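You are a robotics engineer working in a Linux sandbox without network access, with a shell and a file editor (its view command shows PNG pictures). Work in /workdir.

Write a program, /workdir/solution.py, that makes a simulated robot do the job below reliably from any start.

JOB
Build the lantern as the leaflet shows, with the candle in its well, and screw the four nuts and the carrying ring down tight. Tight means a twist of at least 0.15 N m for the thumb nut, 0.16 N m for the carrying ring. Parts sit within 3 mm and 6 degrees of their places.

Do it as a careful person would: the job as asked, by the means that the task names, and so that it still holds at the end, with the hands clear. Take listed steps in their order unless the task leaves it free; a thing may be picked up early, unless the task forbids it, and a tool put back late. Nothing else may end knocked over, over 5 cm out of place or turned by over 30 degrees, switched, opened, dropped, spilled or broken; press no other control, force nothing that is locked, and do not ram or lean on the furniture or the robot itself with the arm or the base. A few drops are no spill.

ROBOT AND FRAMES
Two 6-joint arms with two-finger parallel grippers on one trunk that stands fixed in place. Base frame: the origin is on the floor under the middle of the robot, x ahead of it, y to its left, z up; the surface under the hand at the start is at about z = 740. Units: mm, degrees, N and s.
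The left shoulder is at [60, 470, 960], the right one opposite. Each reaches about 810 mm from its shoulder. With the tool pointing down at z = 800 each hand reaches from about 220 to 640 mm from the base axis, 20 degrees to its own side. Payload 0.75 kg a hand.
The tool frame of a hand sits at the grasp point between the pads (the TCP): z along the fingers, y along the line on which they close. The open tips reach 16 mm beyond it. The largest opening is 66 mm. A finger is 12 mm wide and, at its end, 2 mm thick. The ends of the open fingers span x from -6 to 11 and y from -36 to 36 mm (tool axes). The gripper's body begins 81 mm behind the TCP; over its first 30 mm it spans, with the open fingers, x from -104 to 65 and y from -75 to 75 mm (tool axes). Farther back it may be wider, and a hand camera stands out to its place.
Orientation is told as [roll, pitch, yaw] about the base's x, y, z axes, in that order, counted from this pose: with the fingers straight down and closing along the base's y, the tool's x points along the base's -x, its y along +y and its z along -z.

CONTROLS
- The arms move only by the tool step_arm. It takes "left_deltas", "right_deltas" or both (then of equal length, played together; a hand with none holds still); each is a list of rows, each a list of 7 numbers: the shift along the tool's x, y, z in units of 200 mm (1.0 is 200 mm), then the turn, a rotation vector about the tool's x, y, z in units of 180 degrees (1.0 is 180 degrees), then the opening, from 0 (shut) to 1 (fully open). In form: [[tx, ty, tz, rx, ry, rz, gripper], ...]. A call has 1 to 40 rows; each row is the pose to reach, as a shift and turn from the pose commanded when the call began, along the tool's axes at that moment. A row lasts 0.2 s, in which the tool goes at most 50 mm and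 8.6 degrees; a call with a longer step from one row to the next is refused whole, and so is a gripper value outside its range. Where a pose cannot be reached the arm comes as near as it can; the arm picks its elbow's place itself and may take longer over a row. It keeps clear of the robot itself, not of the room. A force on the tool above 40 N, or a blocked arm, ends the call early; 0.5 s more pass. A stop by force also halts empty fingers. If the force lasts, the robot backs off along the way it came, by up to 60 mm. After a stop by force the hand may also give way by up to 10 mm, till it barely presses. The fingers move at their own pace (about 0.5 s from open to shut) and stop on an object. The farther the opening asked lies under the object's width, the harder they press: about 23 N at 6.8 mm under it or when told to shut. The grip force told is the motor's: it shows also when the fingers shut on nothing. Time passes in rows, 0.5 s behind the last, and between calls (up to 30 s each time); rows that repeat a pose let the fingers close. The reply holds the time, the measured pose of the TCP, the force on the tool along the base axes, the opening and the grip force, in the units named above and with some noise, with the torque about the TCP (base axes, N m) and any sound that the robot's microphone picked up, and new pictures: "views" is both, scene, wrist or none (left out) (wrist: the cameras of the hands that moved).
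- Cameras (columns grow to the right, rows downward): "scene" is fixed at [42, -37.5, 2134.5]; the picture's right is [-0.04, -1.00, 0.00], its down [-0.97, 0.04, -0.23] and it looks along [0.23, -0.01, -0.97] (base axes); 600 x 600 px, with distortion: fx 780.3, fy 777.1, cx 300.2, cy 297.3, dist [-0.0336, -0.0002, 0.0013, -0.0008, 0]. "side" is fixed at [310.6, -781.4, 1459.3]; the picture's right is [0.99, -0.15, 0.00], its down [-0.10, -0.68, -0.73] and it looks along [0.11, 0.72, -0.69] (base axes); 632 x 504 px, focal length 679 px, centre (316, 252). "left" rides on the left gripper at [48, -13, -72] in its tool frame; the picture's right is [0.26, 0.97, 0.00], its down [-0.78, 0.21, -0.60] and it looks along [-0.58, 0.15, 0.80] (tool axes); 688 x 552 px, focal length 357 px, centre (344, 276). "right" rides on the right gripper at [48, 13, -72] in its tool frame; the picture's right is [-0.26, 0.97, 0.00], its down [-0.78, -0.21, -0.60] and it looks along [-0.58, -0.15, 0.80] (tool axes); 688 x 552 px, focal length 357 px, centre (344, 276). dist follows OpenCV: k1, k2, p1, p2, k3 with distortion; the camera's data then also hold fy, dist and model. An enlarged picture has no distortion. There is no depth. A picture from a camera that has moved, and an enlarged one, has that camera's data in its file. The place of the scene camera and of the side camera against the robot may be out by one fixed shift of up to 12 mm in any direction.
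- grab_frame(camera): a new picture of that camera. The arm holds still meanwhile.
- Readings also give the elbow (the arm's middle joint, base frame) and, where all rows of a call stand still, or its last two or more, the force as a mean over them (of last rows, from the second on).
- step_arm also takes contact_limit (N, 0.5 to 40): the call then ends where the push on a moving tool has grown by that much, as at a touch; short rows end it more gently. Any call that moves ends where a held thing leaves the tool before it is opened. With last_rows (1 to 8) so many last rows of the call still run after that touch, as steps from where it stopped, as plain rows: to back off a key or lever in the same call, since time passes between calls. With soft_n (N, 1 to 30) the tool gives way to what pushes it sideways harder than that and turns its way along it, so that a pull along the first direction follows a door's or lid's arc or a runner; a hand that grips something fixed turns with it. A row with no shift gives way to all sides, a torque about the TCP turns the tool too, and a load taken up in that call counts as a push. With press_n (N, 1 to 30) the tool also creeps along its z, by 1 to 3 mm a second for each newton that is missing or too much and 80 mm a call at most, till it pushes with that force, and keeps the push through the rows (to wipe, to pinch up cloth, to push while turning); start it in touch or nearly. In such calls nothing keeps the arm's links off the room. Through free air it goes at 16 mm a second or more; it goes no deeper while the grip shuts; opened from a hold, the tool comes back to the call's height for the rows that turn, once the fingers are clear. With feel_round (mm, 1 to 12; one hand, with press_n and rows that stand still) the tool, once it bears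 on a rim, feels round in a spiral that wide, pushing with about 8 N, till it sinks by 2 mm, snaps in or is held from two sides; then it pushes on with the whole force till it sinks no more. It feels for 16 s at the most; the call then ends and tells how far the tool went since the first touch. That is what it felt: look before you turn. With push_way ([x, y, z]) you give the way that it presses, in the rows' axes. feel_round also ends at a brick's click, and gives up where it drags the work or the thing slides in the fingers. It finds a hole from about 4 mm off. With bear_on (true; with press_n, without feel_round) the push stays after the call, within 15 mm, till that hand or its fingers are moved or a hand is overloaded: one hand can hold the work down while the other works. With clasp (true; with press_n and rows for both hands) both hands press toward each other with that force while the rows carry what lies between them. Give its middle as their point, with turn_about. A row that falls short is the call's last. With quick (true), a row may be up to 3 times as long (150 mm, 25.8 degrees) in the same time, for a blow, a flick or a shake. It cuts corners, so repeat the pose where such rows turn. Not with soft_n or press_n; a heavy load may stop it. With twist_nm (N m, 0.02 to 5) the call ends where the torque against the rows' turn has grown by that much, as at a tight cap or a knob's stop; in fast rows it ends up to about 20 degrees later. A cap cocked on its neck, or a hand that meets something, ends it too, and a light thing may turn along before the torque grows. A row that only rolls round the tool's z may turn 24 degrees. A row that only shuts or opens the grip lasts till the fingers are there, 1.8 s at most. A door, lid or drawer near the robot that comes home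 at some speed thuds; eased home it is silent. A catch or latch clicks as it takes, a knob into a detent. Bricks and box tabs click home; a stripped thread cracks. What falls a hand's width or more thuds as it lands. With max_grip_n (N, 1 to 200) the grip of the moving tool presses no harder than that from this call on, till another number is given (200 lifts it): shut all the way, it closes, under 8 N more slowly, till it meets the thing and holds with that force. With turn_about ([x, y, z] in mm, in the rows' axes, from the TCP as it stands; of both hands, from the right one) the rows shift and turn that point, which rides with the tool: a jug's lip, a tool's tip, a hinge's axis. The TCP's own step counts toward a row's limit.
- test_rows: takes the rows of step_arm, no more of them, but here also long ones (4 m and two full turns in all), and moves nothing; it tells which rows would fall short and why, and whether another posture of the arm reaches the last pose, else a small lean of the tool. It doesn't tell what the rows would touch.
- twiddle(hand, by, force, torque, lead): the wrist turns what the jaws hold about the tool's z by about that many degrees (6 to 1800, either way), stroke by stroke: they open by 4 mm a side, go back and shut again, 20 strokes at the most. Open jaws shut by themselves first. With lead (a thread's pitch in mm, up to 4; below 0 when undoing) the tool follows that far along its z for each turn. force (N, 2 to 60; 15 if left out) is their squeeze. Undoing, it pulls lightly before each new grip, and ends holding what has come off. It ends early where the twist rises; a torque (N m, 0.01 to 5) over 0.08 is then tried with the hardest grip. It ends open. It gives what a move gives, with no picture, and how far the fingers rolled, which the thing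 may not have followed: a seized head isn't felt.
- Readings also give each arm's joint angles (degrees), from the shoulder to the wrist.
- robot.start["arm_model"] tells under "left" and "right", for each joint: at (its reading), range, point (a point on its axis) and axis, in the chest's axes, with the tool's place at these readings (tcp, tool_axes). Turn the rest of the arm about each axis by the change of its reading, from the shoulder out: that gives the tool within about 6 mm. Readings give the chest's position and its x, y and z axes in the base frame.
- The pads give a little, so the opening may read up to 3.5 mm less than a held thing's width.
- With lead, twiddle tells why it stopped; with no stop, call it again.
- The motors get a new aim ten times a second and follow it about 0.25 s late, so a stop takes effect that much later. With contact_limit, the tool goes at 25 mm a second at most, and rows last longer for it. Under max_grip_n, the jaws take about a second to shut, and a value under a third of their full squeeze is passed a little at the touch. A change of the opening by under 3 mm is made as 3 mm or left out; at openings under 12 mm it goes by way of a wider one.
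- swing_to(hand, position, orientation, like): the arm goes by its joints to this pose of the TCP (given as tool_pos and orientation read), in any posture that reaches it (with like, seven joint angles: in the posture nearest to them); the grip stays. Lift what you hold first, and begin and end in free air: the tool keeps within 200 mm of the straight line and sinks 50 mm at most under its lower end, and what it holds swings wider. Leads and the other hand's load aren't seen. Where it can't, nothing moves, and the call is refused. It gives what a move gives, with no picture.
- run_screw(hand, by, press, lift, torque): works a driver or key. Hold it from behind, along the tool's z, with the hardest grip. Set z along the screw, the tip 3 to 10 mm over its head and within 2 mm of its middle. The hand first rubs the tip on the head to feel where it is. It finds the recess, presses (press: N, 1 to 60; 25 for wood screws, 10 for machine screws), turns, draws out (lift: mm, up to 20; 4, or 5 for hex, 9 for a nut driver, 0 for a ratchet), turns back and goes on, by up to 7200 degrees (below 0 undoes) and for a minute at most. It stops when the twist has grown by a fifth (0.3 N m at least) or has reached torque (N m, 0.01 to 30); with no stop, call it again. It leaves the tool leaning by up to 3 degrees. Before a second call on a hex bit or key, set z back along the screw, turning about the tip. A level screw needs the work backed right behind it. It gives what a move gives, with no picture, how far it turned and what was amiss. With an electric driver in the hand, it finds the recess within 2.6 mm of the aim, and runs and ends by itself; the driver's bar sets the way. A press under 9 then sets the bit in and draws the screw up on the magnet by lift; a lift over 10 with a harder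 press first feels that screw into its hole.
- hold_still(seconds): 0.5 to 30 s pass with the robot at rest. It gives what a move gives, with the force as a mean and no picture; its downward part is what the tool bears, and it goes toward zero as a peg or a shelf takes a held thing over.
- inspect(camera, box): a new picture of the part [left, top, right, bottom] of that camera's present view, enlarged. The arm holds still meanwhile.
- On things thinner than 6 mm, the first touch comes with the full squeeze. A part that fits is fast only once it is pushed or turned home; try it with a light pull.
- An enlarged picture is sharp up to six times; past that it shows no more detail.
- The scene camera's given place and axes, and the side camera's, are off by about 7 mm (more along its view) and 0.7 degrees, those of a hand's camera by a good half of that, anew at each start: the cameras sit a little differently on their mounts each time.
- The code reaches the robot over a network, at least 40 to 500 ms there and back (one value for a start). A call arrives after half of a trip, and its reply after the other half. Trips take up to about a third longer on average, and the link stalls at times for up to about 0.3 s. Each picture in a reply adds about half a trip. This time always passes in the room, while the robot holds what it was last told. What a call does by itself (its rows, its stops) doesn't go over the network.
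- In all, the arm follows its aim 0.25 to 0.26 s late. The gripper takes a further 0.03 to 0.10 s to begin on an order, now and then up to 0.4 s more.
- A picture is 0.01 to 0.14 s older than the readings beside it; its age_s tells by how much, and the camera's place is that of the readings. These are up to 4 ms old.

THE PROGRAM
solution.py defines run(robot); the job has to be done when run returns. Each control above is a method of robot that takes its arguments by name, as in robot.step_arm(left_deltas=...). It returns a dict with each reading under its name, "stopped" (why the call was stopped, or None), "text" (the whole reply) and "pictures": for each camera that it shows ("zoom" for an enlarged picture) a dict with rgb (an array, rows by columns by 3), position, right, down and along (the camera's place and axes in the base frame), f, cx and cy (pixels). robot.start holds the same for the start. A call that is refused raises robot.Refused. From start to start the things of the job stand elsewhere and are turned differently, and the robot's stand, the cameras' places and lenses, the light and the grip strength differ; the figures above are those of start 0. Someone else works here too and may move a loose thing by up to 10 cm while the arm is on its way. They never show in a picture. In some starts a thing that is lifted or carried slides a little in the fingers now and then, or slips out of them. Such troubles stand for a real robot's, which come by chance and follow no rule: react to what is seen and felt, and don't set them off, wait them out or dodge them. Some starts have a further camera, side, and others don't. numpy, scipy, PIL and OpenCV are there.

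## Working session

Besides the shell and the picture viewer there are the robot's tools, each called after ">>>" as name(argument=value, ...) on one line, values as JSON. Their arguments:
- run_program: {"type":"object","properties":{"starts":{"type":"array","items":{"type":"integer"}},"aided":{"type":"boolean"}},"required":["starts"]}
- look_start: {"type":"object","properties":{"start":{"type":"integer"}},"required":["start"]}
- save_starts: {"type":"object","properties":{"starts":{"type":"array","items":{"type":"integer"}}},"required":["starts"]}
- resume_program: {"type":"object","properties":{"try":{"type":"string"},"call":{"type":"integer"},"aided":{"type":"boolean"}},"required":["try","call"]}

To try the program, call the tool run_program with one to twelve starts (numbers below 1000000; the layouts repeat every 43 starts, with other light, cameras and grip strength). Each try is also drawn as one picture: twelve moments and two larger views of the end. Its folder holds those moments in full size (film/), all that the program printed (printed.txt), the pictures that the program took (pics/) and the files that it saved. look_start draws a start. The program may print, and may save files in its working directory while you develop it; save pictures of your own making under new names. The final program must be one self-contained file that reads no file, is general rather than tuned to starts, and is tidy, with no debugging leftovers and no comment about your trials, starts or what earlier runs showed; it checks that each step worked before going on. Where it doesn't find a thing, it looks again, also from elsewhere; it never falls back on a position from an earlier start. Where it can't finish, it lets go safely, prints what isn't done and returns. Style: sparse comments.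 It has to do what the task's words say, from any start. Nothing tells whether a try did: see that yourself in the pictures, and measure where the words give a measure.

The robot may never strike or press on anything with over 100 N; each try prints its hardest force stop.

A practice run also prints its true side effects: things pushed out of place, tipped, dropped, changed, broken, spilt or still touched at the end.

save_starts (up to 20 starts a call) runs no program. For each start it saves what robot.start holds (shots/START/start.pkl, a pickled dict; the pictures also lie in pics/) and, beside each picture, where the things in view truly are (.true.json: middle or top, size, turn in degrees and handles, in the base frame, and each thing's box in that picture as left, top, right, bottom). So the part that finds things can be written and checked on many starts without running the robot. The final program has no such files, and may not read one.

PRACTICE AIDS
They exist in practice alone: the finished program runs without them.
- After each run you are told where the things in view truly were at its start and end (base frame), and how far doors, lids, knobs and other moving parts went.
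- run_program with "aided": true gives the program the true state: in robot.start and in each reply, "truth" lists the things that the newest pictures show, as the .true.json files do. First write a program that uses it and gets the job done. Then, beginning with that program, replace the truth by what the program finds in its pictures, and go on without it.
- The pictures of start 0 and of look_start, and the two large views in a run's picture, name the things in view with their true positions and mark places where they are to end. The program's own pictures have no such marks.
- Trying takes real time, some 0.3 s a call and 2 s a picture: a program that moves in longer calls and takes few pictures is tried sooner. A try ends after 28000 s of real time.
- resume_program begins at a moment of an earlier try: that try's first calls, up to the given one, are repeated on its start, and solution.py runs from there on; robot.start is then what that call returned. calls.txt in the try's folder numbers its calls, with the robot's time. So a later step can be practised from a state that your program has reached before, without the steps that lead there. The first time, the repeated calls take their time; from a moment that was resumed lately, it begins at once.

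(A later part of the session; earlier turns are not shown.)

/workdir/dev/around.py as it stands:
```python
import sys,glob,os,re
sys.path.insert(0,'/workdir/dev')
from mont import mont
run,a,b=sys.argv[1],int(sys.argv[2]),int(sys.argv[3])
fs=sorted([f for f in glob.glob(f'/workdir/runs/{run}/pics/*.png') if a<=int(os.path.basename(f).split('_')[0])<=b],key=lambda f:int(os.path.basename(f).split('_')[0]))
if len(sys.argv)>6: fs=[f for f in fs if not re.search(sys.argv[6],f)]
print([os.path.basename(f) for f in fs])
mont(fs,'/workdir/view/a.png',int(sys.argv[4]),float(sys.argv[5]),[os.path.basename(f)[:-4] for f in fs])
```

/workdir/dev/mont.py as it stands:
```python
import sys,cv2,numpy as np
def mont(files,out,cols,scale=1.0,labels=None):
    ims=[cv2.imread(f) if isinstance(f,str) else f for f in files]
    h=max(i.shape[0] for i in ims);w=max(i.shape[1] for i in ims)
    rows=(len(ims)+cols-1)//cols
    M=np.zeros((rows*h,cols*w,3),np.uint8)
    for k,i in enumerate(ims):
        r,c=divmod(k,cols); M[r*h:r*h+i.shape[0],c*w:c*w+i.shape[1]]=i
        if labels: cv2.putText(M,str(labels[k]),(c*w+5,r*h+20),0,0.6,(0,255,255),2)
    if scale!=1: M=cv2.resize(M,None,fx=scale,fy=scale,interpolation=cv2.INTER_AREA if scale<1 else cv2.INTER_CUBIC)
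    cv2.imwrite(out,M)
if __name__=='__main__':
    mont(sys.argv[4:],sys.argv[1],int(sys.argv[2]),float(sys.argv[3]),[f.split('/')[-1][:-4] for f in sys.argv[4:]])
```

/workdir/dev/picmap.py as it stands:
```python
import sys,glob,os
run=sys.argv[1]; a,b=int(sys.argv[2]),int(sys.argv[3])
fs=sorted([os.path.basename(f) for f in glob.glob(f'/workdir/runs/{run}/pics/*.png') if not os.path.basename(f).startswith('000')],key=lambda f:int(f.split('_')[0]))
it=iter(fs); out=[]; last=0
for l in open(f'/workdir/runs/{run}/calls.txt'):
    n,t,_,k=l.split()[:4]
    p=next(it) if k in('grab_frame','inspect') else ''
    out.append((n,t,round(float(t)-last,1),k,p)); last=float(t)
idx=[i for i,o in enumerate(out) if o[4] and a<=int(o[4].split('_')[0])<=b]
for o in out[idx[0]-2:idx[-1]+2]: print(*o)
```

```bash
cd /workdir; W=200 dev/lg 042_start64 1344 1385 -s; python3 dev/mont.py view/a.png 3 0.7 $(ls runs/042_start64/v13[4-7]*.jpg | tail -6)
```

```text
#1344  R 2r [0,0,0,0,0,0,31] -> t2423.9 [248.9,-28.5,907.4] [-0.2,-1,-170.8] F[-0.28,-0.47,-0.71] M[0.03,0.01,-0.01] gap 31.0 g0.1
#1345  R 3r [0.7,-1.6,-25.2,0.9,0.6,-0.1,31] -> t2425.4 [249,-28.8,919.6] [0.1,-1.2,-170.8] F[0.9,0.1,-1.8] M[0.08,0,-0.01] gap 31.0 g0.0
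LOOK r v1346 base+:0.71/73 nut:0.85/55(s19) | miss [-0.8,-0.3,-0,-1.1,-0.5,-0] true [250,-27,893] z887.0 y-3 t0 B[307,15,819] y-8 t0
#1347  R 5r [0.7,-1.7,-45.6,0.1,0,-0.1,31] -> t2428.4 [249.7,-27,964.6] [0.1,-1.3,-170.7] F[0.4,0.1,-1.2] M[0.07,-0.03,0.02] gap 31.0 g0.0
CHECKPOINT 1347 t2428.4 nut
> install ring
> search 
> ferry ring
PLAN ring right cost 11.1 tilt 38/39 camz -0.63 w6 spot [-11,3,38] to [592,-309,754]
#1348  R 34r [426.3,293.1,181,-58.1,4.2,-170.3,19] -> t2438.1 [714.9,-241,786.4] [5.5,-36.2,6.6] F[-1.8,-2.4,1.2] M[0.01,0.1,-0.01] gap 19.0 g0.1
LOOK r v1349 ring:0.87/105 | at [713.9,-224,748.4] y65 
#1350  R 3r [15.5,-7.8,20.4,0.1,-0.9,-1,19] -> t2440.3 [717.9,-242.9,768.3] [5.3,-38.3,7.2] F[-3.7,-1,7] M[0.11,0.1,0.02] gap 19.0 g0.1
#1351  R 5r [2,-1.9,3.9,0.2,0.1,-0.2,19] -> t2442.2 [720.2,-247.4,763.7] [5.1,-38.5,7.2] F[-5.9,-3,6.2] M[0.11,0.06,0.04] gap 18.9 g0.0
#1352  R 2r [9.9,3.8,2.5,0.1,1.4,-0.1,19] -> t2443.5 [718.9,-249.2,762.2] [4.8,-37.7,7.1] F[-4.6,-4,10.9] M[0.2,0.08,0.08] gap 18.7 g0.1
#1353  R 2r [0.6,3.3,0.7,-0.3,-0.4,-0.8,19] -> t2444.8 [719.4,-249,762] [4.3,-38,7.9] F[-0.7,-1.6,8.5] M[0.08,0.15,0.07] gap 18.6 g0.1
#1354  R 3r [11.1,2.1,6.1,-0.2,1,0.7,19] -> t2446.3 [719.7,-248.8,761.5] [5.8,-38.4,6.2] F[-1.77,-3.51,15.15] M[0.24,0.15,0.09] gap 18.6 g0.1
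#1355  R 2r [0,0,0,0,0,0,0] -> t2447.4 [718.6,-248.2,758.2] [5.3,-38.3,6.5] F[-2.91,-2.82,14.77] M[-0.03,0.09,0] gap 5.1 g27.2
! stopped in row 1 (right hand): the force on the tool passed its limit at 40 N (the readings are from after the stop); the commanded pose is now the measured one
#1356  R 3r [-33.7,1.5,-32,-0.2,-2.3,0.5,0] -> t2448.9 [722.6,-248.6,788.9] [5.7,-39.3,5.9] F[5.8,2.6,-2.9] M[0,-0.06,0.02] gap 5.1 g25.9
> set_down right ring 
#1357  R 19r [143.5,-56.5,-102,61.3,-4,70.5,0] -> t2453.6 [564.3,-331.5,790.9] [3.5,-37.9,-86.4] F[1.1,0.4,0.5] M[-0.02,0.06,-0.03] gap 4.2 g27.8
LOOK r v1358 ring:0.88/41(s16) | at [583,-327.2,783.4] y-32 
#1359  R 5r [18.1,-0.4,20.4,1.2,-4.5,-2.8,0] -> t2456.2 [562.4,-332.2,760.3] [-0.6,-42.9,-82.4] F[-4,-1.7,0.3] M[0.1,-0.03,0.01] gap 4.2 g27.0
#1360  R 6r [7.6,-1.9,6.9,0.2,0.6,0.1,0] -> t2458.4 [564.4,-330.7,758.7] [0.2,-42.8,-83] F[-4.6,-3.1,8.8] M[-0.09,0.09,-0.04] gap 4.2 g27.0
#1361  R 1r [-4.4,2,-4,-0.4,-0.3,0.3,0] -> t2459.5 [564.6,-330.6,758.7] [0.1,-42.8,-82.9] F[-2.4,-0.9,5.9] M[0.02,0,0.02] gap 4.2 g26.7
#1362  R 2r [0,0,0,0,0,0,20] -> t2461.0 [564.3,-330.3,758.4] [0.1,-42.7,-82.9] F[-1.29,-0.64,1.81] M[-0.1,-0.01,-0.03] gap 20.2 g0.0
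#1363  R 4r [-30.2,2.4,-33.9,-0.5,0.4,0.5,20] -> t2462.7 [565.1,-329.6,789] [-0.6,-42.8,-82.4] F[4,2.3,-1.5] M[0.05,-0.08,0.05] gap 20.2 g0.1
LOOK r v1364 ring:0.57/108 | at [586.3,-325.8,747.9] y-27 
CHECKPOINT 1364 t2462.7 ring
> install ring
> search 
PLAN ring right cost 11.8 tilt 23/78 camz 0.98 w24 spot [-1,-4,5] to [307,16,943]
#1365  R 25r [12.8,30.5,2.3,-69.6,10.8,-108.2,48] -> t2469.7 [596.9,-316.2,795.7] [-0.3,-24.1,45.8] F[0.9,-0.5,1] M[-0.06,0.02,0] gap 48.2 g0.1
LOOK r v1366 ring:0.95/111 | at [585.9,-325.6,749] y-22 
#1367  R 3r [10.1,4.2,27.3,4.3,1.7,-1.6,48] -> t2471.9 [595,-313.2,765.7] [-4.9,-22.4,47.1] F[-0.8,-0.2,0.5] M[0.03,0.09,0] gap 48.2 g0.0
#1368  R 3r [-2.8,-3.3,2.2,0.5,-0.5,-0.3,48] -> t2473.4 [596.9,-314.4,763.3] [-5.6,-22.5,47.5] F[-2.1,-1,1.4] M[0,-0.07,-0.03] gap 48.2 g0.0
#1369  R 2r [0,0,0,0,0,0,0] -> t2474.9 [596.9,-314.4,763.1] [-5.8,-22.3,47.4] F[-2.34,-0.84,1.43] M[-0.01,0.03,0.02] gap 22.6 g26.8
#1370  R 3r [-13.8,-5.3,-30.5,0.7,-0.6,0.1,0] -> t2476.4 [595.3,-315.5,779.6] [-5.5,-21.6,47] F[2.7,-0.1,-2.8] M[0.04,0.07,0.01] gap 22.6 g27.0
#1371  R 29r [-109.8,408.5,-185.3,-45.1,88.5,78.5,0] -> t2483.1 [318.5,8.1,966.1] [-10.7,77.5,-44.9] F[0.4,0.4,0.2] M[0.05,0.05,0.05] gap 22.6 g26.5
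> stand_by right   
#1372  L 24r [115.2,-570.6,9.3,34.3,-34.2,61.7,30.5] -> t2489.0 [220.8,91,1032.4] [-1,-41.4,-47.9] F[0.3,0.5,1.1] M[0.08,-0.02,0.03] gap 30.6 g0.0
LOOK r v1373 roof+:0.92/25 ring:0.91/105 | miss [0.7,-0.8,16.3,1,-1.2,-0] 
LOOK l v1374 base+:0.73/216 roof+:0.81/165 ring:0.83/90 | miss [0.6,-0.6,16.6,1,-1.3,0] 
> enter right ring ring
#1375  R 2r [-5,-0,-1.9,-0.1,1.4,-1,0] -> t2491.9 [319.7,7.6,959.2] [-8.5,78.5,-42.6] F[-1.2,-1.9,1.5] M[-0.07,-0.05,-0.04] gap 22.6 g26.8
#1376  R 2r [4.8,1.1,0.4,-0.4,0.1,-0.7,0] -> t2493.2 [319.3,7.9,959.6] [-7.5,79.2,-41.8] F[0.2,0.1,0.3] M[-0.01,-0.02,0.06] gap 22.6 g27.4
#1377  R 15r [-14.8,0.3,4.3,0.2,-0.7,1.1,0] -> t2497.1 [321,8.5,954.4] [-10.4,79.4,-45.2] F[-1.9,-3.3,6.9] M[0.07,0.14,-0.01] gap 21.4 g27.1
LOOK r v1378 roof+:0.85/13! ring:0.93/99(s21) | miss [-1,0.6,7.5,2.4,-0.8,-0] 
LOOK l v1379 base+:0.70/230 roof+:0.87/156 ring:0.78/95 | miss [-0.1,-0.2,7.5,2.4,-0.8,0] 
#1380  R 4r [34,-0.1,-8.2,-0.4,0.9,-1.6,0] -> t2500.3 [321.5,9.3,966.5] [-11.5,79.6,-46.4] F[1.9,0.4,-1.8] M[-0.08,-0.1,-0.02] gap 21.4 g26.9
LOOK r v1381 roof+:0.81/27 ring:0.90/99 | miss [-0.9,0.9,19.5,2.4,-0.9,0] 
LOOK l v1382 base+:0.71/234 roof+:0.86/171 ring:0.84/94 | miss [-0.9,0.9,19.7,2.4,-0.8,0] 
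#1383  R 2r [-21.9,-1.1,1.6,0.1,3.2,1.7,0] -> t2503.2 [321.7,8.3,963.8] [-13.2,82.1,-48.1] F[-0.3,-0.4,0.3] M[-0.06,-0.04,-0.02] gap 21.4 g27.1
#1384  R 2r [-2.9,0.4,3.4,0.1,0,0.3,0] -> t2504.5 [321.8,8.4,960.7] [-14.4,82.2,-49.3] F[0.7,-0.5,0.1] M[-0.01,0.02,0.07] gap 21.4 g26.4
#1385  R 16r [-11.6,1.1,-1.1,-0.5,-0.5,0.9,0] -> t2508.6 [320.9,8.5,952.8] [-19.1,82.7,-54.2] F[1.2,-0.6,7.4] M[-0.04,0.02,0.14] gap 21.4 g26.8
LOOK r v1386 roof+:0.85/13! ring:0.92/100 | miss [-0.3,0.2,6.3,-0.7,0.1,-0] 
LOOK l v1387 base+:0.70/235 roof+:0.86/155 ring:0.81/93 | miss [0.3,0.1,6.2,-0.7,0.1,0] 
```

View /workdir/view/a.png

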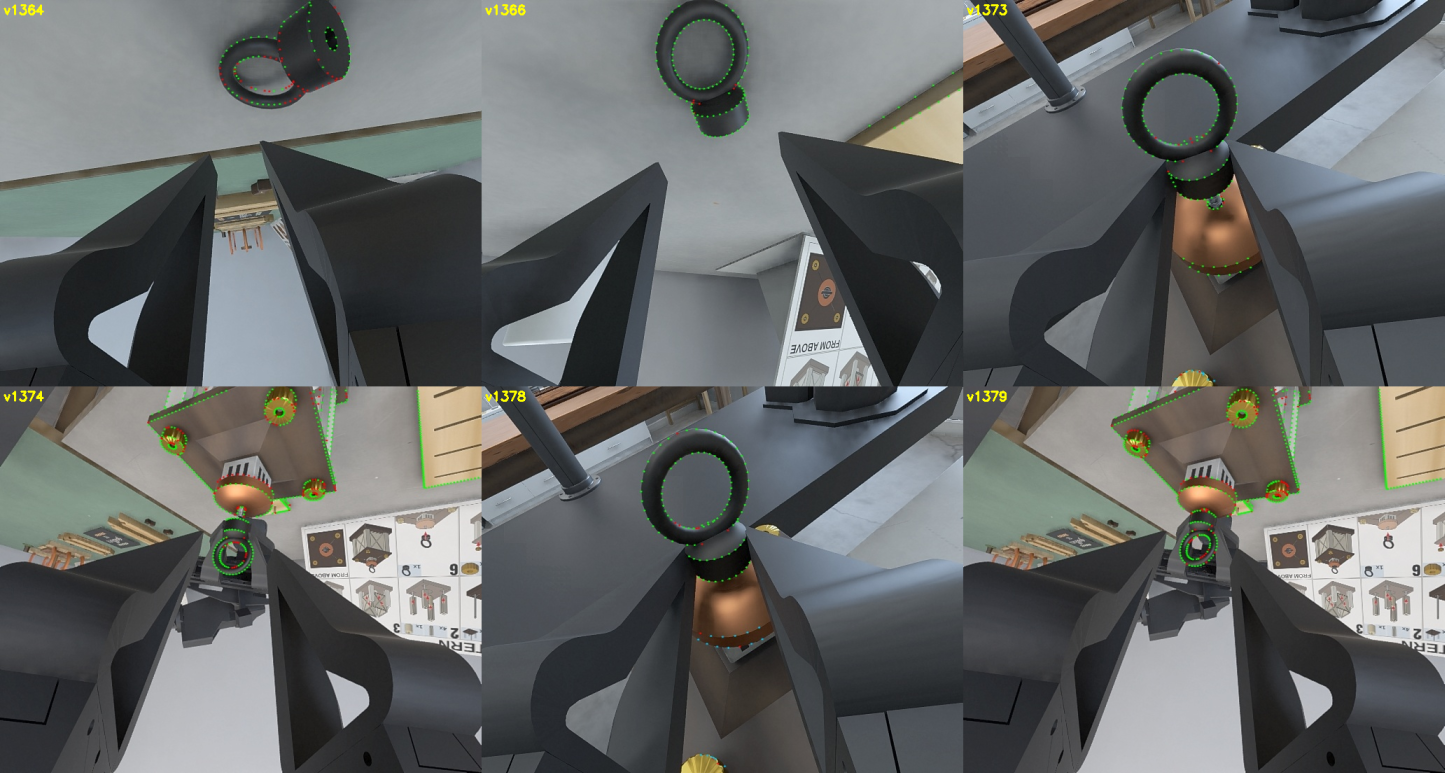

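```bash
cd /workdir; md5sum solution.py dev/final_v10.py; ls runs | sed 's/.*start//' | sort -n | uniq | tr '\n' ' '
```

```text
bec840e112ceaee740f8d67a15f7439f  solution.py
bec840e112ceaee740f8d67a15f7439f  dev/final_v10.py
0 1 2 3 4 5 6 7 8 9 10 11 12 13 14 15 16 17 18 19 20 21 22 23 24 25 26 27 28 29 30 31 32 33 34 35 36 37 38 39 40 41 43 44 46 47 49 50 51 52 53 54 55 56 57 58 59 60 61 62 63 64 65 66 67 68 71 74 76 77 78 80 81 82 83 84 85 88 91 125 
```

>>> run_program(starts=[69,70,72,73,75,79,89,90,95,117,120,128])

```text
start 69: the program ran to its end; ended at 2544 s after 1746 calls; force stops 0; side effects: none; picture: runs/043_start69/film.png
truly, at the start (base frame, mm): lantern base middle [328.0, -21.0, 819.0], turned 24.0 degrees; grooved corner post middle [460.0, -180.0, 810.0], turned -90.0 degrees; lantern pane middle [380.0, 150.0, 803.0], turned -90.0 degrees; grooved corner post middle [530.0, -180.0, 810.0], turned 0.0 degrees; lantern pane middle [430.0, 150.0, 803.0], turned -90.0 degrees; grooved corner post middle [460.0, -250.0, 810.0], turned 0.0 degrees; lantern pane middle [480.0, 150.0, 803.0], turned -90.0 degrees; grooved corner post middle [530.0, -250.0, 810.0], turned 90.0 degrees; lantern pane middle [530.0, 150.0, 803.0], turned -90.0 degrees; flameless pillar candle middle [350.0, 374.0, 778.0], turned 146.0 degrees; lantern roof middle [435.0, -378.0, 774.0], turned -88.0 degrees; copper cowl middle [533.0, 263.0, 748.0], turned -177.0 degrees; thumb nut middle [395.0, -148.0, 746.0], turned 124.0 degrees; thumb nut middle [232.0, -283.0, 746.0], turned -31.0 degrees; thumb nut middle [259.0, -189.0, 746.0], turned -83.0 degrees; thumb nut middle [494.0, -72.0, 746.0], turned -98.0 degrees
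truly, at the end (base frame, mm): lantern base middle [300.0, -15.0, 819.0], turned -4.0 degrees; grooved corner post middle [254.0, 38.0, 819.0], turned -94.0 degrees; lantern pane middle [250.0, -11.0, 821.0], turned -95.0 degrees; grooved corner post middle [246.0, -61.0, 819.0], turned -4.0 degrees; lantern pane middle [297.0, -65.0, 821.0], turned 176.0 degrees; grooved corner post middle [346.0, -69.0, 819.0], turned 86.0 degrees; lantern pane middle [304.0, 35.0, 821.0], turned 176.0 degrees; grooved corner post middle [353.0, 31.0, 819.0], turned 176.0 degrees; lantern pane middle [350.0, -18.0, 821.0], turned -94.0 degrees; flameless pillar candle middle [300.0, -15.0, 797.0], turned 97.0 degrees; lantern roof middle [300.0, -15.0, 913.0], turned -5.0 degrees; copper cowl middle [300.0, -14.0, 931.0], turned 147.0 degrees; thumb nut middle [253.0, 39.0, 893.0], turned 138.0 degrees; thumb nut middle [346.0, -68.0, 893.0], turned -20.0 degrees; thumb nut middle [246.0, -61.0, 893.0], turned -96.0 degrees; thumb nut middle [353.0, 32.0, 893.0], turned -82.0 degrees
The lantern is built.

start 70: the program ran to its end; ended at 1793 s after 1144 calls; force stops 0; side effects: none; picture: runs/043_start70/film.png
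truly, at the start (base frame, mm): lantern base middle [318.0, -13.0, 819.0], turned 54.0 degrees; grooved corner post middle [460.0, -80.0, 810.0], turned -90.0 degrees; lantern pane middle [380.0, 250.0, 803.0], turned -90.0 degrees; grooved corner post middle [530.0, -80.0, 810.0], turned 0.0 degrees; lantern pane middle [430.0, 250.0, 803.0], turned -90.0 degrees; grooved corner post middle [460.0, -150.0, 810.0], turned 0.0 degrees; lantern pane middle [480.0, 250.0, 803.0], turned -90.0 degrees; grooved corner post middle [530.0, -150.0, 810.0], turned 90.0 degrees; lantern pane middle [530.0, 250.0, 803.0], turned -90.0 degrees; flameless pillar candle middle [270.0, 154.0, 778.0], turned 36.0 degrees; lantern roof middle [530.0, -285.0, 774.0], turned 91.0 degrees; copper cowl middle [265.0, 305.0, 748.0], turned -145.0 degrees; thumb nut middle [388.0, -187.0, 746.0], turned -110.0 degrees; thumb nut middle [259.0, -171.0, 746.0], turned -33.0 degrees; thumb nut middle [474.0, -21.0, 746.0], turned 163.0 degrees; thumb nut middle [406.0, -254.0, 746.0], turned -31.0 degrees
truly, at the end (base frame, mm): lantern base middle [308.0, -5.0, 819.0], turned 68.0 degrees; grooved corner post middle [279.0, 60.0, 819.0], turned -111.0 degrees; lantern pane middle [261.0, 14.0, 821.0], turned -112.0 degrees; grooved corner post middle [336.0, -70.0, 819.0], turned 68.0 degrees; lantern pane middle [354.0, -23.0, 821.0], turned -112.0 degrees; grooved corner post middle [243.0, -32.0, 819.0], turned -22.0 degrees; lantern pane middle [290.0, -51.0, 821.0], turned 158.0 degrees; grooved corner post middle [373.0, 23.0, 819.0], turned 158.0 degrees; lantern pane middle [326.0, 41.0, 821.0], turned 158.0 degrees; flameless pillar candle middle [307.0, -3.0, 797.0],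 turned 44.0 degrees; lantern roof middle [308.0, -5.0, 913.0], turned 158.0 degrees; copper cowl middle [309.0, -5.0, 931.0], turned 108.0 degrees; thumb nut middle [279.0, 60.0, 893.0], turned -108.0 degrees; thumb nut middle [336.0, -70.0, 893.0], turned -53.0 degrees; thumb nut middle [372.0, 23.0, 893.0], turned 137.0 degrees; thumb nut middle [243.0, -33.0, 893.0], turned -33.0 degrees
the cowl is not where it was
The lantern is built.

start 72: the program ran to its end; ended at 1960 s after 1147 calls; force stops 0; side effects: ln ring is still touched; picture: runs/043_start72/film.png
truly, at the start (base frame, mm): lantern base middle [457.0, -74.0, 819.0], turned -4.0 degrees; grooved corner post middle [510.0, -230.0, 810.0], turned -90.0 degrees; lantern pane middle [430.0, 100.0, 803.0], turned -90.0 degrees; grooved corner post middle [580.0, -230.0, 810.0], turned 0.0 degrees; lantern pane middle [480.0, 100.0, 803.0], turned -90.0 degrees; grooved corner post middle [510.0, -300.0, 810.0], turned 0.0 degrees; lantern pane middle [530.0, 100.0, 803.0], turned -90.0 degrees; grooved corner post middle [580.0, -300.0, 810.0], turned 90.0 degrees; lantern pane middle [580.0, 100.0, 803.0], turned -90.0 degrees; flameless pillar candle middle [383.0, 306.0, 778.0], turned -162.0 degrees; lantern roof middle [521.0, -454.0, 774.0], turned -153.0 degrees; copper cowl middle [568.0, 227.0, 748.0], turned 166.0 degrees; thumb nut middle [345.0, -45.0, 746.0], turned 140.0 degrees; thumb nut middle [330.0, -255.0, 746.0], turned 82.0 degrees; thumb nut middle [410.0, -253.0, 746.0], turned -75.0 degrees; thumb nut middle [314.0, -159.0, 746.0], turned -19.0 degrees
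truly, at the end (base frame, mm): lantern base middle [328.0, -41.0, 819.0], turned -19.0 degrees; grooved corner post middle [297.0, 23.0, 819.0], turned -108.0 degrees; lantern pane middle [344.0, 7.0, 821.0], turned -19.0 degrees; grooved corner post middle [359.0, -104.0, 819.0], turned 161.0 degrees; lantern pane middle [281.0, -24.0, 821.0], turned -110.0 degrees; grooved corner post middle [264.0, -72.0, 819.0], turned -19.0 degrees; lantern pane middle [375.0, -57.0, 821.0], turned -109.0 degrees; grooved corner post middle [391.0, -10.0, 819.0], turned 161.0 degrees; lantern pane middle [312.0, -88.0, 821.0], turned -19.0 degrees; flameless pillar candle middle [327.0, -40.0, 797.0], turned 149.0 degrees; lantern roof middle [327.0, -41.0, 913.0], turned -109.0 degrees; copper cowl middle [328.0, -40.0, 931.0], turned 97.0 degrees; thumb nut middle [297.0, 23.0, 893.0], turned 120.0 degrees; thumb nut middle [264.0, -72.0, 893.0], turned 73.0 degrees; thumb nut middle [392.0, -10.0, 893.0], turned -92.0 degrees; thumb nut middle [359.0, -105.0, 893.0], turned -28.0 degrees
the arm was stopped on its way
the post has moved
the cowl is not where it was
the ring was not seen in the hand
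there is no place to set the ring down
there is no place to set the ring down
there is no place to set the ring down
there is no place to set the ring down
there is no place to set the ring down
there is no place to set the ring down
there is no place to set the ring down
there is no place to set the ring down
there is no place to set the ring down
there is no place to set the ring down
there is no place to set the ring down
there is no place to set the ring down
there is no place to set the ring down
there is no place to set the ring down
there is no place to set the ring down
there is no place to set the ring down
there is no place to set the ring down
there is no place to set the ring down
there is no place to set the ring down
there is no place to set the ring down
Not done: a ring is not in its place

start 73: the program ran to its end; ended at 1895 s after 1188 calls; force stops 0; side effects: none; picture: runs/043_start73/film.png
truly, at the start (base frame, mm): lantern base middle [384.0, -32.0, 819.0], turned -78.0 degrees; grooved corner post middle [460.0, -180.0, 810.0], turned -90.0 degrees; lantern pane middle [380.0, 150.0, 803.0], turned -90.0 degrees; grooved corner post middle [530.0, -180.0, 810.0], turned 0.0 degrees; lantern pane middle [430.0, 150.0, 803.0], turned -90.0 degrees; grooved corner post middle [460.0, -250.0, 810.0], turned 0.0 degrees; lantern pane middle [480.0, 150.0, 803.0], turned -90.0 degrees; grooved corner post middle [530.0, -250.0, 810.0], turned 90.0 degrees; lantern pane middle [530.0, 150.0, 803.0], turned -90.0 degrees; flameless pillar candle middle [590.0, 17.0, 778.0], turned -101.0 degrees; lantern roof middle [397.0, -372.0, 774.0], turned 14.0 degrees; copper cowl middle [456.0, 272.0, 748.0], turned 3.0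 degrees; thumb nut middle [292.0, 177.0, 746.0], turned 119.0 degrees; thumb nut middle [326.0, -222.0, 746.0], turned -88.0 degrees; thumb nut middle [533.0, -20.0, 746.0], turned -110.0 degrees; thumb nut middle [508.0, -322.0, 746.0], turned 173.0 degrees
truly, at the end (base frame, mm): lantern base middle [294.0, -24.0, 819.0], turned -97.0 degrees; grooved corner post middle [250.0, 31.0, 819.0], turned -97.0 degrees; lantern pane middle [244.0, -18.0, 821.0], turned -97.0 degrees; grooved corner post middle [238.0, -67.0, 819.0], turned -7.0 degrees; lantern pane middle [287.0, -73.0, 821.0], turned 172.0 degrees; grooved corner post middle [337.0, -80.0, 819.0], turned 83.0 degrees; lantern pane middle [300.0, 26.0, 821.0], turned 173.0 degrees; grooved corner post middle [350.0, 19.0, 819.0], turned 173.0 degrees; lantern pane middle [343.0, -30.0, 821.0], turned -98.0 degrees; flameless pillar candle middle [294.0, -24.0, 797.0], turned -154.0 degrees; lantern roof middle [293.0, -24.0, 913.0], turned 83.0 degrees; copper cowl middle [293.0, -23.0, 931.0], turned -50.0 degrees; thumb nut middle [250.0, 32.0, 893.0], turned -168.0 degrees; thumb nut middle [337.0, -80.0, 893.0], turned -96.0 degrees; thumb nut middle [350.0, 19.0, 893.0], turned -93.0 degrees; thumb nut middle [238.0, -68.0, 893.0], turned -170.0 degrees
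the arm was stopped on its way
The lantern is built.

start 75: the program ran to its end; ended at 2927 s after 1603 calls; force stops 0; side effects: none; picture: runs/043_start75/film.png
truly, at the start (base frame, mm): lantern base middle [323.0, -62.0, 819.0], turned 101.0 degrees; grooved corner post middle [460.0, -180.0, 810.0], turned -90.0 degrees; lantern pane middle [380.0, 150.0, 803.0], turned -90.0 degrees; grooved corner post middle [530.0, -180.0, 810.0], turned 0.0 degrees; lantern pane middle [430.0, 150.0, 803.0], turned -90.0 degrees; grooved corner post middle [460.0, -250.0, 810.0], turned 0.0 degrees; lantern pane middle [480.0, 150.0, 803.0], turned -90.0 degrees; grooved corner post middle [530.0, -250.0, 810.0], turned 90.0 degrees; lantern pane middle [530.0, 150.0, 803.0], turned -90.0 degrees; flameless pillar candle middle [270.0, 331.0, 778.0], turned 61.0 degrees; lantern roof middle [383.0, -367.0, 774.0], turned -94.0 degrees; copper cowl middle [529.0, 6.0, 748.0], turned 158.0 degrees; thumb nut middle [232.0, -380.0, 746.0], turned -161.0 degrees; thumb nut middle [457.0, -6.0, 746.0], turned 88.0 degrees; thumb nut middle [443.0, -58.0, 746.0], turned -94.0 degrees; thumb nut middle [542.0, -314.0, 746.0], turned 168.0 degrees
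truly, at the end (base frame, mm): lantern base middle [292.0, -72.0, 819.0], turned 76.0 degrees; grooved corner post middle [255.0, -12.0, 819.0], turned -104.0 degrees; grooved corner post middle [231.0, -108.0, 819.0], turned -14.0 degrees; lantern pane middle [243.0, -60.0, 821.0], turned -104.0 degrees; grooved corner post middle [328.0, -133.0, 819.0], turned 76.0 degrees; lantern pane middle [304.0, -24.0, 821.0], turned 166.0 degrees; grooved corner post middle [352.0, -35.0, 819.0], turned 166.0 degrees; lantern pane middle [340.0, -85.0, 821.0], turned -104.0 degrees; flameless pillar candle middle [292.0, -73.0, 797.0], turned 16.0 degrees; lantern roof middle [292.0, -72.0, 913.0], turned -14.0 degrees; copper cowl middle [293.0, -72.0, 931.0], turned 169.0 degrees; thumb nut middle [231.0, -109.0, 893.0], turned -165.0 degrees; thumb nut middle [328.0, -132.0, 893.0], turned 41.0 degrees; thumb nut middle [352.0, -35.0, 893.0], turned -128.0 degrees; thumb nut middle [255.0, -11.0, 893.0], turned 157.0 degrees; carrying ring middle [292.0, -72.0, 962.0], turned 35.0 degrees
The lantern is built.

start 79: the program ran to its end; ended at 2640 s after 1755 calls; force stops 0; side effects: none; picture: runs/043_start79/film.png
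truly, at the start (base frame, mm): lantern base middle [322.0, -68.0, 819.0], turned -61.0 degrees; grooved corner post middle [460.0, -180.0, 810.0], turned -90.0 degrees; lantern pane middle [380.0, 150.0, 803.0], turned -90.0 degrees; grooved corner post middle [530.0, -180.0, 810.0], turned 0.0 degrees; lantern pane middle [430.0, 150.0, 803.0], turned -90.0 degrees; grooved corner post middle [460.0, -250.0, 810.0], turned 0.0 degrees; lantern pane middle [480.0, 150.0, 803.0], turned -90.0 degrees; grooved corner post middle [530.0, -250.0, 810.0], turned 90.0 degrees; lantern pane middle [530.0, 150.0, 803.0], turned -90.0 degrees; flameless pillar candle middle [364.0, 276.0, 778.0], turned -57.0 degrees; lantern roof middle [477.0, -407.0, 774.0], turned 111.0 degrees; copper cowl middle [258.0, 292.0, 748.0], turned 55.0 degrees; thumb nut middle [477.0, 32.0, 746.0], turned -76.0 degrees; thumb nut middle [570.0, -252.0, 746.0], turned -36.0 degrees; thumb nut middle [453.0, -33.0, 746.0], turned -79.0 degrees; thumb nut middle [302.0, -340.0, 746.0], turned 170.0 degrees
truly, at the end (base frame, mm): lantern base middle [275.0, -27.0, 819.0], turned -90.0 degrees; grooved corner post middle [225.0, 22.0, 819.0], turned -90.0 degrees; lantern pane middle [276.0, -78.0, 821.0], turned -180.0 degrees; grooved corner post middle [225.0, -78.0, 819.0], turned 1.0 degrees; lantern pane middle [225.0, -28.0, 821.0], turned -90.0 degrees; grooved corner post middle [326.0, -77.0, 819.0], turned 90.0 degrees; lantern pane middle [275.0, 22.0, 821.0], turned -180.0 degrees; grooved corner post middle [325.0, 23.0, 819.0], turned -180.0 degrees; lantern pane middle [325.0, -28.0, 821.0], turned -90.0 degrees; flameless pillar candle middle [274.0, -28.0, 797.0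], turned -87.0 degrees; lantern roof middle [276.0, -28.0, 913.0], turned -180.0 degrees; copper cowl middle [276.0, -28.0, 931.0], turned 86.0 degrees; thumb nut middle [224.0, 22.0, 893.0], turned -121.0 degrees; thumb nut middle [225.0, -78.0, 893.0], turned -29.0 degrees; thumb nut middle [324.0, 23.0, 893.0], turned -92.0 degrees; thumb nut middle [325.0, -77.0, 893.0], turned 172.0 degrees
The lantern is built.

start 89: the program ran to its end; ended at 2380 s after 1648 calls; force stops 0; side effects: none; picture: runs/043_start89/film.png
truly, at the start (base frame, mm): lantern base middle [456.0, -52.0, 819.0], turned 7.0 degrees; grooved corner post middle [460.0, -180.0, 810.0], turned -90.0 degrees; lantern pane middle [380.0, 150.0, 803.0], turned -90.0 degrees; grooved corner post middle [530.0, -180.0, 810.0], turned 0.0 degrees; lantern pane middle [430.0, 150.0, 803.0], turned -90.0 degrees; grooved corner post middle [460.0, -250.0, 810.0], turned 0.0 degrees; lantern pane middle [480.0, 150.0, 803.0], turned -90.0 degrees; grooved corner post middle [530.0, -250.0, 810.0], turned 90.0 degrees; lantern pane middle [530.0, 150.0, 803.0], turned -90.0 degrees; flameless pillar candle middle [567.0, 306.0, 778.0], turned 135.0 degrees; lantern roof middle [563.0, -374.0, 774.0], turned 81.0 degrees; copper cowl middle [582.0, -10.0, 748.0], turned 77.0 degrees; thumb nut middle [370.0, -244.0, 746.0], turned 16.0 degrees; thumb nut middle [359.0, -173.0, 746.0], turned 116.0 degrees; thumb nut middle [428.0, 60.0, 746.0], turned -18.0 degrees; thumb nut middle [590.0, -131.0, 746.0], turned 107.0 degrees
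truly, at the end (base frame, mm): lantern base middle [289.0, -8.0, 819.0], turned -5.0 degrees; grooved corner post middle [243.0, 47.0, 819.0], turned -95.0 degrees; lantern pane middle [239.0, -3.0, 821.0], turned -95.0 degrees; grooved corner post middle [234.0, -53.0, 819.0], turned -5.0 degrees; lantern pane middle [284.0, -57.0, 821.0], turned 175.0 degrees; grooved corner post middle [334.0, -62.0, 819.0], turned 85.0 degrees; lantern pane middle [293.0, 42.0, 821.0], turned 175.0 degrees; grooved corner post middle [343.0, 38.0, 819.0], turned 175.0 degrees; lantern pane middle [338.0, -12.0, 821.0], turned -96.0 degrees; flameless pillar candle middle [290.0, -9.0, 797.0], turned 83.0 degrees; lantern roof middle [289.0, -8.0, 913.0], turned 85.0 degrees; copper cowl middle [290.0, -7.0, 931.0], turned 87.0 degrees; thumb nut middle [234.0, -53.0, 893.0], turned 18.0 degrees; thumb nut middle [334.0, -62.0, 893.0], turned 100.0 degrees; thumb nut middle [343.0, 38.0, 893.0], turned -37.0 degrees; thumb nut middle [243.0, 47.0, 893.0], turned 108.0 degrees
the ring has moved
The lantern is built.

start 90: the program ran to its end; ended at 2324 s after 1438 calls; force stops 1, the hardest at 40 N; side effects: none; picture: runs/043_start90/film.png
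truly, at the start (base frame, mm): lantern base middle [471.0, 46.0, 819.0], turned -103.0 degrees; grooved corner post middle [510.0, -130.0, 810.0], turned -90.0 degrees; lantern pane middle [430.0, 200.0, 803.0], turned -90.0 degrees; grooved corner post middle [580.0, -130.0, 810.0], turned 0.0 degrees; lantern pane middle [480.0, 200.0, 803.0], turned -90.0 degrees; grooved corner post middle [510.0, -200.0, 810.0], turned 0.0 degrees; lantern pane middle [530.0, 200.0, 803.0], turned -90.0 degrees; grooved corner post middle [580.0, -200.0, 810.0], turned 90.0 degrees; lantern pane middle [580.0, 200.0, 803.0], turned -90.0 degrees; flameless pillar candle middle [325.0, 113.0, 778.0], turned -75.0 degrees; lantern roof middle [546.0, -322.0, 774.0], turned 169.0 degrees; copper cowl middle [501.0, 366.0, 748.0], turned 105.0 degrees; thumb nut middle [357.0, -293.0, 746.0], turned -114.0 degrees; thumb nut middle [357.0, -91.0, 746.0], turned 64.0 degrees; thumb nut middle [588.0, -12.0, 746.0], turned -159.0 degrees; thumb nut middle [292.0, -140.0, 746.0], turned 89.0 degrees
truly, at the end (base frame, mm): lantern base middle [334.0, 32.0, 819.0], turned -93.0 degrees; grooved corner post middle [288.0, 85.0, 819.0], turned -93.0 degrees; lantern pane middle [384.0, 28.0, 821.0], turned -94.0 degrees; grooved corner post middle [381.0, -21.0, 819.0], turned 87.0 degrees; lantern pane middle [331.0, -19.0, 821.0], turned 177.0 degrees; grooved corner post middle [282.0, -16.0, 819.0], turned -3.0 degrees; lantern pane middle [284.0, 34.0, 821.0], turned -93.0 degrees; grooved corner post middle [387.0, 78.0, 819.0], turned 177.0 degrees; lantern pane middle [337.0, 81.0, 821.0], turned 176.0 degrees; flameless pillar candle middle [335.0, 32.0, 797.0], turned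 -78.0 degrees; lantern roof middle [335.0, 32.0, 913.0], turned 176.0 degrees; copper cowl middle [335.0, 31.0, 931.0], turned 59.0 degrees; thumb nut middle [282.0, -15.0, 893.0], turned -118.0 degrees; thumb nut middle [287.0, 85.0, 893.0], turned 93.0 degrees; thumb nut middle [387.0, 79.0, 893.0], turned -106.0 degrees; thumb nut middle [381.0, -21.0, 893.0], turned 61.0 degrees
the ring has moved
The lantern is built.

start 95: the program ran to its end; ended at 1910 s after 1256 calls; force stops 0; side effects: none; picture: runs/043_start95/film.png
truly, at the start (base frame, mm): lantern base middle [379.0, 97.0, 819.0], turned 178.0 degrees; grooved corner post middle [460.0, -80.0, 810.0], turned -90.0 degrees; lantern pane middle [380.0, 250.0, 803.0], turned -90.0 degrees; grooved corner post middle [530.0, -80.0, 810.0], turned 0.0 degrees; lantern pane middle [430.0, 250.0, 803.0], turned -90.0 degrees; grooved corner post middle [460.0, -150.0, 810.0], turned 0.0 degrees; lantern pane middle [480.0, 250.0, 803.0], turned -90.0 degrees; grooved corner post middle [530.0, -150.0, 810.0], turned 90.0 degrees; lantern pane middle [530.0, 250.0, 803.0], turned -90.0 degrees; flameless pillar candle middle [269.0, 225.0, 778.0], turned 67.0 degrees; lantern roof middle [350.0, -294.0, 774.0], turned 36.0 degrees; copper cowl middle [269.0, 416.0, 748.0], turned -37.0 degrees; thumb nut middle [539.0, 134.0, 746.0], turned -101.0 degrees; thumb nut middle [493.0, 83.0, 746.0], turned 76.0 degrees; thumb nut middle [548.0, -229.0, 746.0], turned 142.0 degrees; thumb nut middle [303.0, -140.0, 746.0], turned 90.0 degrees
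truly, at the end (base frame, mm): lantern base middle [291.0, -3.0, 819.0], turned 174.0 degrees; grooved corner post middle [248.0, 52.0, 819.0], turned -97.0 degrees; lantern pane middle [242.0, 2.0, 821.0], turned -97.0 degrees; grooved corner post middle [236.0, -47.0, 819.0], turned -7.0 degrees; lantern pane middle [342.0, -9.0, 821.0], turned -96.0 degrees; grooved corner post middle [336.0, -59.0, 819.0], turned 84.0 degrees; lantern pane middle [298.0, 46.0, 821.0], turned 174.0 degrees; grooved corner post middle [347.0, 41.0, 819.0], turned 173.0 degrees; lantern pane middle [287.0, -53.0, 821.0], turned 173.0 degrees; flameless pillar candle middle [292.0, -2.0, 797.0], turned 46.0 degrees; lantern roof middle [291.0, -2.0, 913.0], turned 83.0 degrees; copper cowl middle [292.0, -3.0, 931.0], turned -159.0 degrees; thumb nut middle [347.0, 41.0, 893.0], turned -135.0 degrees; thumb nut middle [247.0, 52.0, 893.0], turned 41.0 degrees; thumb nut middle [236.0, -47.0, 893.0], turned 162.0 degrees; thumb nut middle [336.0, -58.0, 893.0], turned 93.0 degrees
the nut is not where it was
the ring has moved
The lantern is built.

start 117: the program ran to its end; ended at 3517 s after 1935 calls; force stops 0; side effects: none; picture: runs/043_start117/film.png
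truly, at the start (base frame, mm): lantern base middle [382.0, -50.0, 819.0], turned 117.0 degrees; grooved corner post middle [510.0, -180.0, 810.0], turned -90.0 degrees; lantern pane middle [430.0, 150.0, 803.0], turned -90.0 degrees; grooved corner post middle [580.0, -180.0, 810.0], turned 0.0 degrees; lantern pane middle [480.0, 150.0, 803.0], turned -90.0 degrees; grooved corner post middle [510.0, -250.0, 810.0], turned 0.0 degrees; lantern pane middle [530.0, 150.0, 803.0], turned -90.0 degrees; grooved corner post middle [580.0, -250.0, 810.0], turned 90.0 degrees; lantern pane middle [580.0, 150.0, 803.0], turned -90.0 degrees; flameless pillar candle middle [402.0, 371.0, 778.0], turned 146.0 degrees; lantern roof middle [477.0, -378.0, 774.0], turned -15.0 degrees; copper cowl middle [621.0, -21.0, 748.0], turned -89.0 degrees; thumb nut middle [364.0, -376.0, 746.0], turned 86.0 degrees; thumb nut middle [640.0, -311.0, 746.0], turned 146.0 degrees; thumb nut middle [401.0, -261.0, 746.0], turned -4.0 degrees; thumb nut middle [295.0, -184.0, 746.0], turned 170.0 degrees
truly, at the end (base frame, mm): lantern base middle [315.0, -25.0, 819.0], turned 83.0 degrees; grooved corner post middle [271.0, 30.0, 819.0], turned -97.0 degrees; lantern pane middle [265.0, -19.0, 821.0], turned -97.0 degrees; grooved corner post middle [258.0, -69.0, 819.0], turned -8.0 degrees; lantern pane middle [321.0, 24.0, 821.0], turned 173.0 degrees; grooved corner post middle [358.0, -82.0, 819.0], turned 83.0 degrees; lantern pane middle [365.0, -31.0, 821.0], turned -97.0 degrees; grooved corner post middle [371.0, 18.0, 819.0], turned 173.0 degrees; lantern pane middle [309.0, -75.0, 821.0], turned -7.0 degrees; flameless pillar candle middle [314.0, -25.0, 797.0],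 turned 93.0 degrees; lantern roof middle [314.0, -26.0, 913.0], turned -8.0 degrees; copper cowl middle [315.0, -27.0, 931.0], turned 5.0 degrees; thumb nut middle [259.0, -69.0, 893.0], turned 93.0 degrees; thumb nut middle [371.0, 18.0, 893.0], turned 170.0 degrees; thumb nut middle [358.0, -81.0, 893.0], turned -12.0 degrees; thumb nut middle [271.0, 31.0, 893.0], turned 156.0 degrees
The lantern is built.

start 120: the program ran to its end; ended at 2277 s after 1309 calls; force stops 0; side effects: none; picture: runs/043_start120/film.png
truly, at the start (base frame, mm): lantern base middle [481.0, -28.0, 819.0], turned 78.0 degrees; grooved corner post middle [460.0, -180.0, 810.0], turned -90.0 degrees; lantern pane middle [380.0, 150.0, 803.0], turned -90.0 degrees; grooved corner post middle [530.0, -180.0, 810.0], turned 0.0 degrees; lantern pane middle [430.0, 150.0, 803.0], turned -90.0 degrees; grooved corner post middle [460.0, -250.0, 810.0], turned 0.0 degrees; lantern pane middle [480.0, 150.0, 803.0], turned -90.0 degrees; grooved corner post middle [530.0, -250.0, 810.0], turned 90.0 degrees; lantern pane middle [530.0, 150.0, 803.0], turned -90.0 degrees; flameless pillar candle middle [254.0, 139.0, 778.0], turned 98.0 degrees; lantern roof middle [424.0, -374.0, 774.0], turned -87.0 degrees; copper cowl middle [328.0, 0.0, 748.0], turned -126.0 degrees; thumb nut middle [253.0, -196.0, 746.0], turned -155.0 degrees; thumb nut middle [622.0, -317.0, 746.0], turned 5.0 degrees; thumb nut middle [260.0, -127.0, 746.0], turned -11.0 degrees; thumb nut middle [369.0, -200.0, 746.0], turned 134.0 degrees
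truly, at the end (base frame, mm): lantern base middle [293.0, -12.0, 819.0], turned 98.0 degrees; grooved corner post middle [237.0, 30.0, 819.0], turned -82.0 degrees; lantern pane middle [244.0, -20.0, 821.0], turned -82.0 degrees; grooved corner post middle [251.0, -69.0, 819.0], turned 8.0 degrees; lantern pane middle [301.0, -62.0, 821.0], turned -172.0 degrees; grooved corner post middle [350.0, -55.0, 819.0], turned 98.0 degrees; lantern pane middle [287.0, 37.0, 821.0], turned -172.0 degrees; grooved corner post middle [336.0, 44.0, 819.0], turned -172.0 degrees; lantern pane middle [344.0, -6.0, 821.0], turned -82.0 degrees; flameless pillar candle middle [294.0, -13.0, 797.0], turned 105.0 degrees; lantern roof middle [294.0, -12.0, 913.0], turned 8.0 degrees; copper cowl middle [295.0, -13.0, 931.0], turned -110.0 degrees; thumb nut middle [251.0, -69.0, 893.0], turned -153.0 degrees; thumb nut middle [336.0, 44.0, 893.0], turned 26.0 degrees; thumb nut middle [350.0, -55.0, 893.0], turned 24.0 degrees; thumb nut middle [237.0, 30.0, 893.0], turned 152.0 degrees
the ring has moved
The lantern is built.

start 128: the program ran to its end; ended at 1807 s after 1132 calls; force stops 4, the hardest at 50 N; side effects: none; picture: runs/043_start128/film.png
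truly, at the start (base frame, mm): lantern base middle [390.0, 2.0, 819.0], turned -94.0 degrees; grooved corner post middle [460.0, -130.0, 810.0], turned -90.0 degrees; lantern pane middle [380.0, 200.0, 803.0], turned -90.0 degrees; grooved corner post middle [530.0, -130.0, 810.0], turned 0.0 degrees; lantern pane middle [430.0, 200.0, 803.0], turned -90.0 degrees; grooved corner post middle [460.0, -200.0, 810.0], turned 0.0 degrees; lantern pane middle [480.0, 200.0, 803.0], turned -90.0 degrees; grooved corner post middle [530.0, -200.0, 810.0], turned 90.0 degrees; lantern pane middle [530.0, 200.0, 803.0], turned -90.0 degrees; flameless pillar candle middle [433.0, 414.0, 778.0], turned 160.0 degrees; lantern roof middle [435.0, -328.0, 774.0], turned -88.0 degrees; copper cowl middle [275.0, 171.0, 748.0], turned -63.0 degrees; thumb nut middle [340.0, 120.0, 746.0], turned -11.0 degrees; thumb nut middle [286.0, -335.0, 746.0], turned -134.0 degrees; thumb nut middle [542.0, 80.0, 746.0], turned 152.0 degrees; thumb nut middle [229.0, -253.0, 746.0], turned 105.0 degrees
truly, at the end (base frame, mm): lantern base middle [291.0, 3.0, 819.0], turned -93.0 degrees; grooved corner post middle [244.0, 56.0, 819.0], turned -92.0 degrees; lantern pane middle [242.0, 6.0, 821.0], turned -93.0 degrees; grooved corner post middle [339.0, -50.0, 819.0], turned 87.0 degrees; lantern pane middle [341.0, 1.0, 821.0], turned -92.0 degrees; grooved corner post middle [239.0, -44.0, 819.0], turned -4.0 degrees; lantern pane middle [289.0, -47.0, 821.0], turned 177.0 degrees; grooved corner post middle [343.0, 51.0, 819.0], turned 176.0 degrees; lantern pane middle [294.0, 54.0, 821.0], turned 177.0 degrees; flameless pillar candle middle [292.0, 4.0, 797.0], turned 97.0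 degrees; lantern roof middle [291.0, 3.0, 913.0], turned -93.0 degrees; copper cowl middle [292.0, 3.0, 931.0], turned -76.0 degrees; thumb nut middle [244.0, 56.0, 893.0], turned -76.0 degrees; thumb nut middle [239.0, -44.0, 893.0], turned -120.0 degrees; thumb nut middle [343.0, 51.0, 893.0], turned 121.0 degrees; thumb nut middle [339.0, -49.0, 893.0], turned 108.0 degrees
the arm was stopped on its way
the arm was stopped on its way
the arm was stopped on its way
the arm was stopped on its way
the nut is not where it was
the post has moved
The lantern is built.
```

```bash
cd /workdir; for s in 72 128 73 90; do echo "$s: $(ls runs/043_start$s/pics/*_scene.png | sort -t/ -k4 -V | xargs -n1 basename | tr '\n' ' ')"; done; python3 dev/picmap.py 043_start72 1160 1300 | tail -32; python3 dev/around.py 043_start72 1165 1300 3 0.75 zoom
```

```text
72: 000_scene.png 003_scene.png 238_scene.png 240_scene.png 
128: 000_scene.png 003_scene.png 056_scene.png 062_scene.png 068_scene.png 073_scene.png 
73: 000_scene.png 002_scene.png 612_scene.png 614_scene.png 
90: 000_scene.png 002_scene.png 
1116 1922.2 1.3 step_arm 
1117 1923.3 1.1 step_arm 
1118 1924.4 1.1 step_arm 
1119 1928.5 4.1 step_arm 
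1120 1928.8 0.3 grab_frame 1185_right.png
1121 1929.2 0.4 grab_frame 1186_left.png
1122 1930.9 1.7 step_arm 
1123 1931.1 0.2 grab_frame 1188_right.png
1124 1931.6 0.5 grab_frame 1189_left.png
1125 1932.9 1.3 step_arm 
1126 1937.1 4.2 step_arm 
1127 1937.3 0.2 grab_frame 1192_right.png
1128 1937.7 0.4 grab_frame 1193_left.png
1129 1940.5 2.8 step_arm 
1130 1940.7 0.2 grab_frame 1195_right.png
1131 1941.2 0.5 grab_frame 1196_left.png
1132 1944.0 2.8 step_arm 
1133 1944.2 0.2 grab_frame 1198_right.png
1134 1944.7 0.5 grab_frame 1199_left.png
1135 1946.5 1.8 step_arm 
1136 1946.7 0.2 grab_frame 1201_right.png
1137 1947.8 1.1 grab_frame 1202_left.png
1138 1949.1 1.3 step_arm 
1139 1950.2 1.1 step_arm 
1140 1954.2 4.0 step_arm 
1141 1954.4 0.2 grab_frame 1207_right.png
1142 1954.9 0.5 grab_frame 1208_left.png
1143 1957.6 2.7 step_arm 
1144 1957.8 0.2 grab_frame 1210_right.png
1145 1958.3 0.5 grab_frame 1211_left.png
1146 1960.0 1.7 step_arm 
1147 1960.3 0.3 grab_frame 1213_right.png
['1167_right.png', '1168_left.png', '1173_right.png', '1174_left.png', '1176_right.png', '1177_left.png', '1179_right.png', '1180_left.png', '1185_right.png', '1186_left.png', '1188_right.png', '1189_left.png', '1192_right.png', '1193_left.png', '1195_right.png', '1196_left.png', '1198_right.png', '1199_left.png', '1201_right.png', '1202_left.png', '1207_right.png', '1208_left.png', '1210_right.png', '1211_left.png', '1213_right.png']
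```

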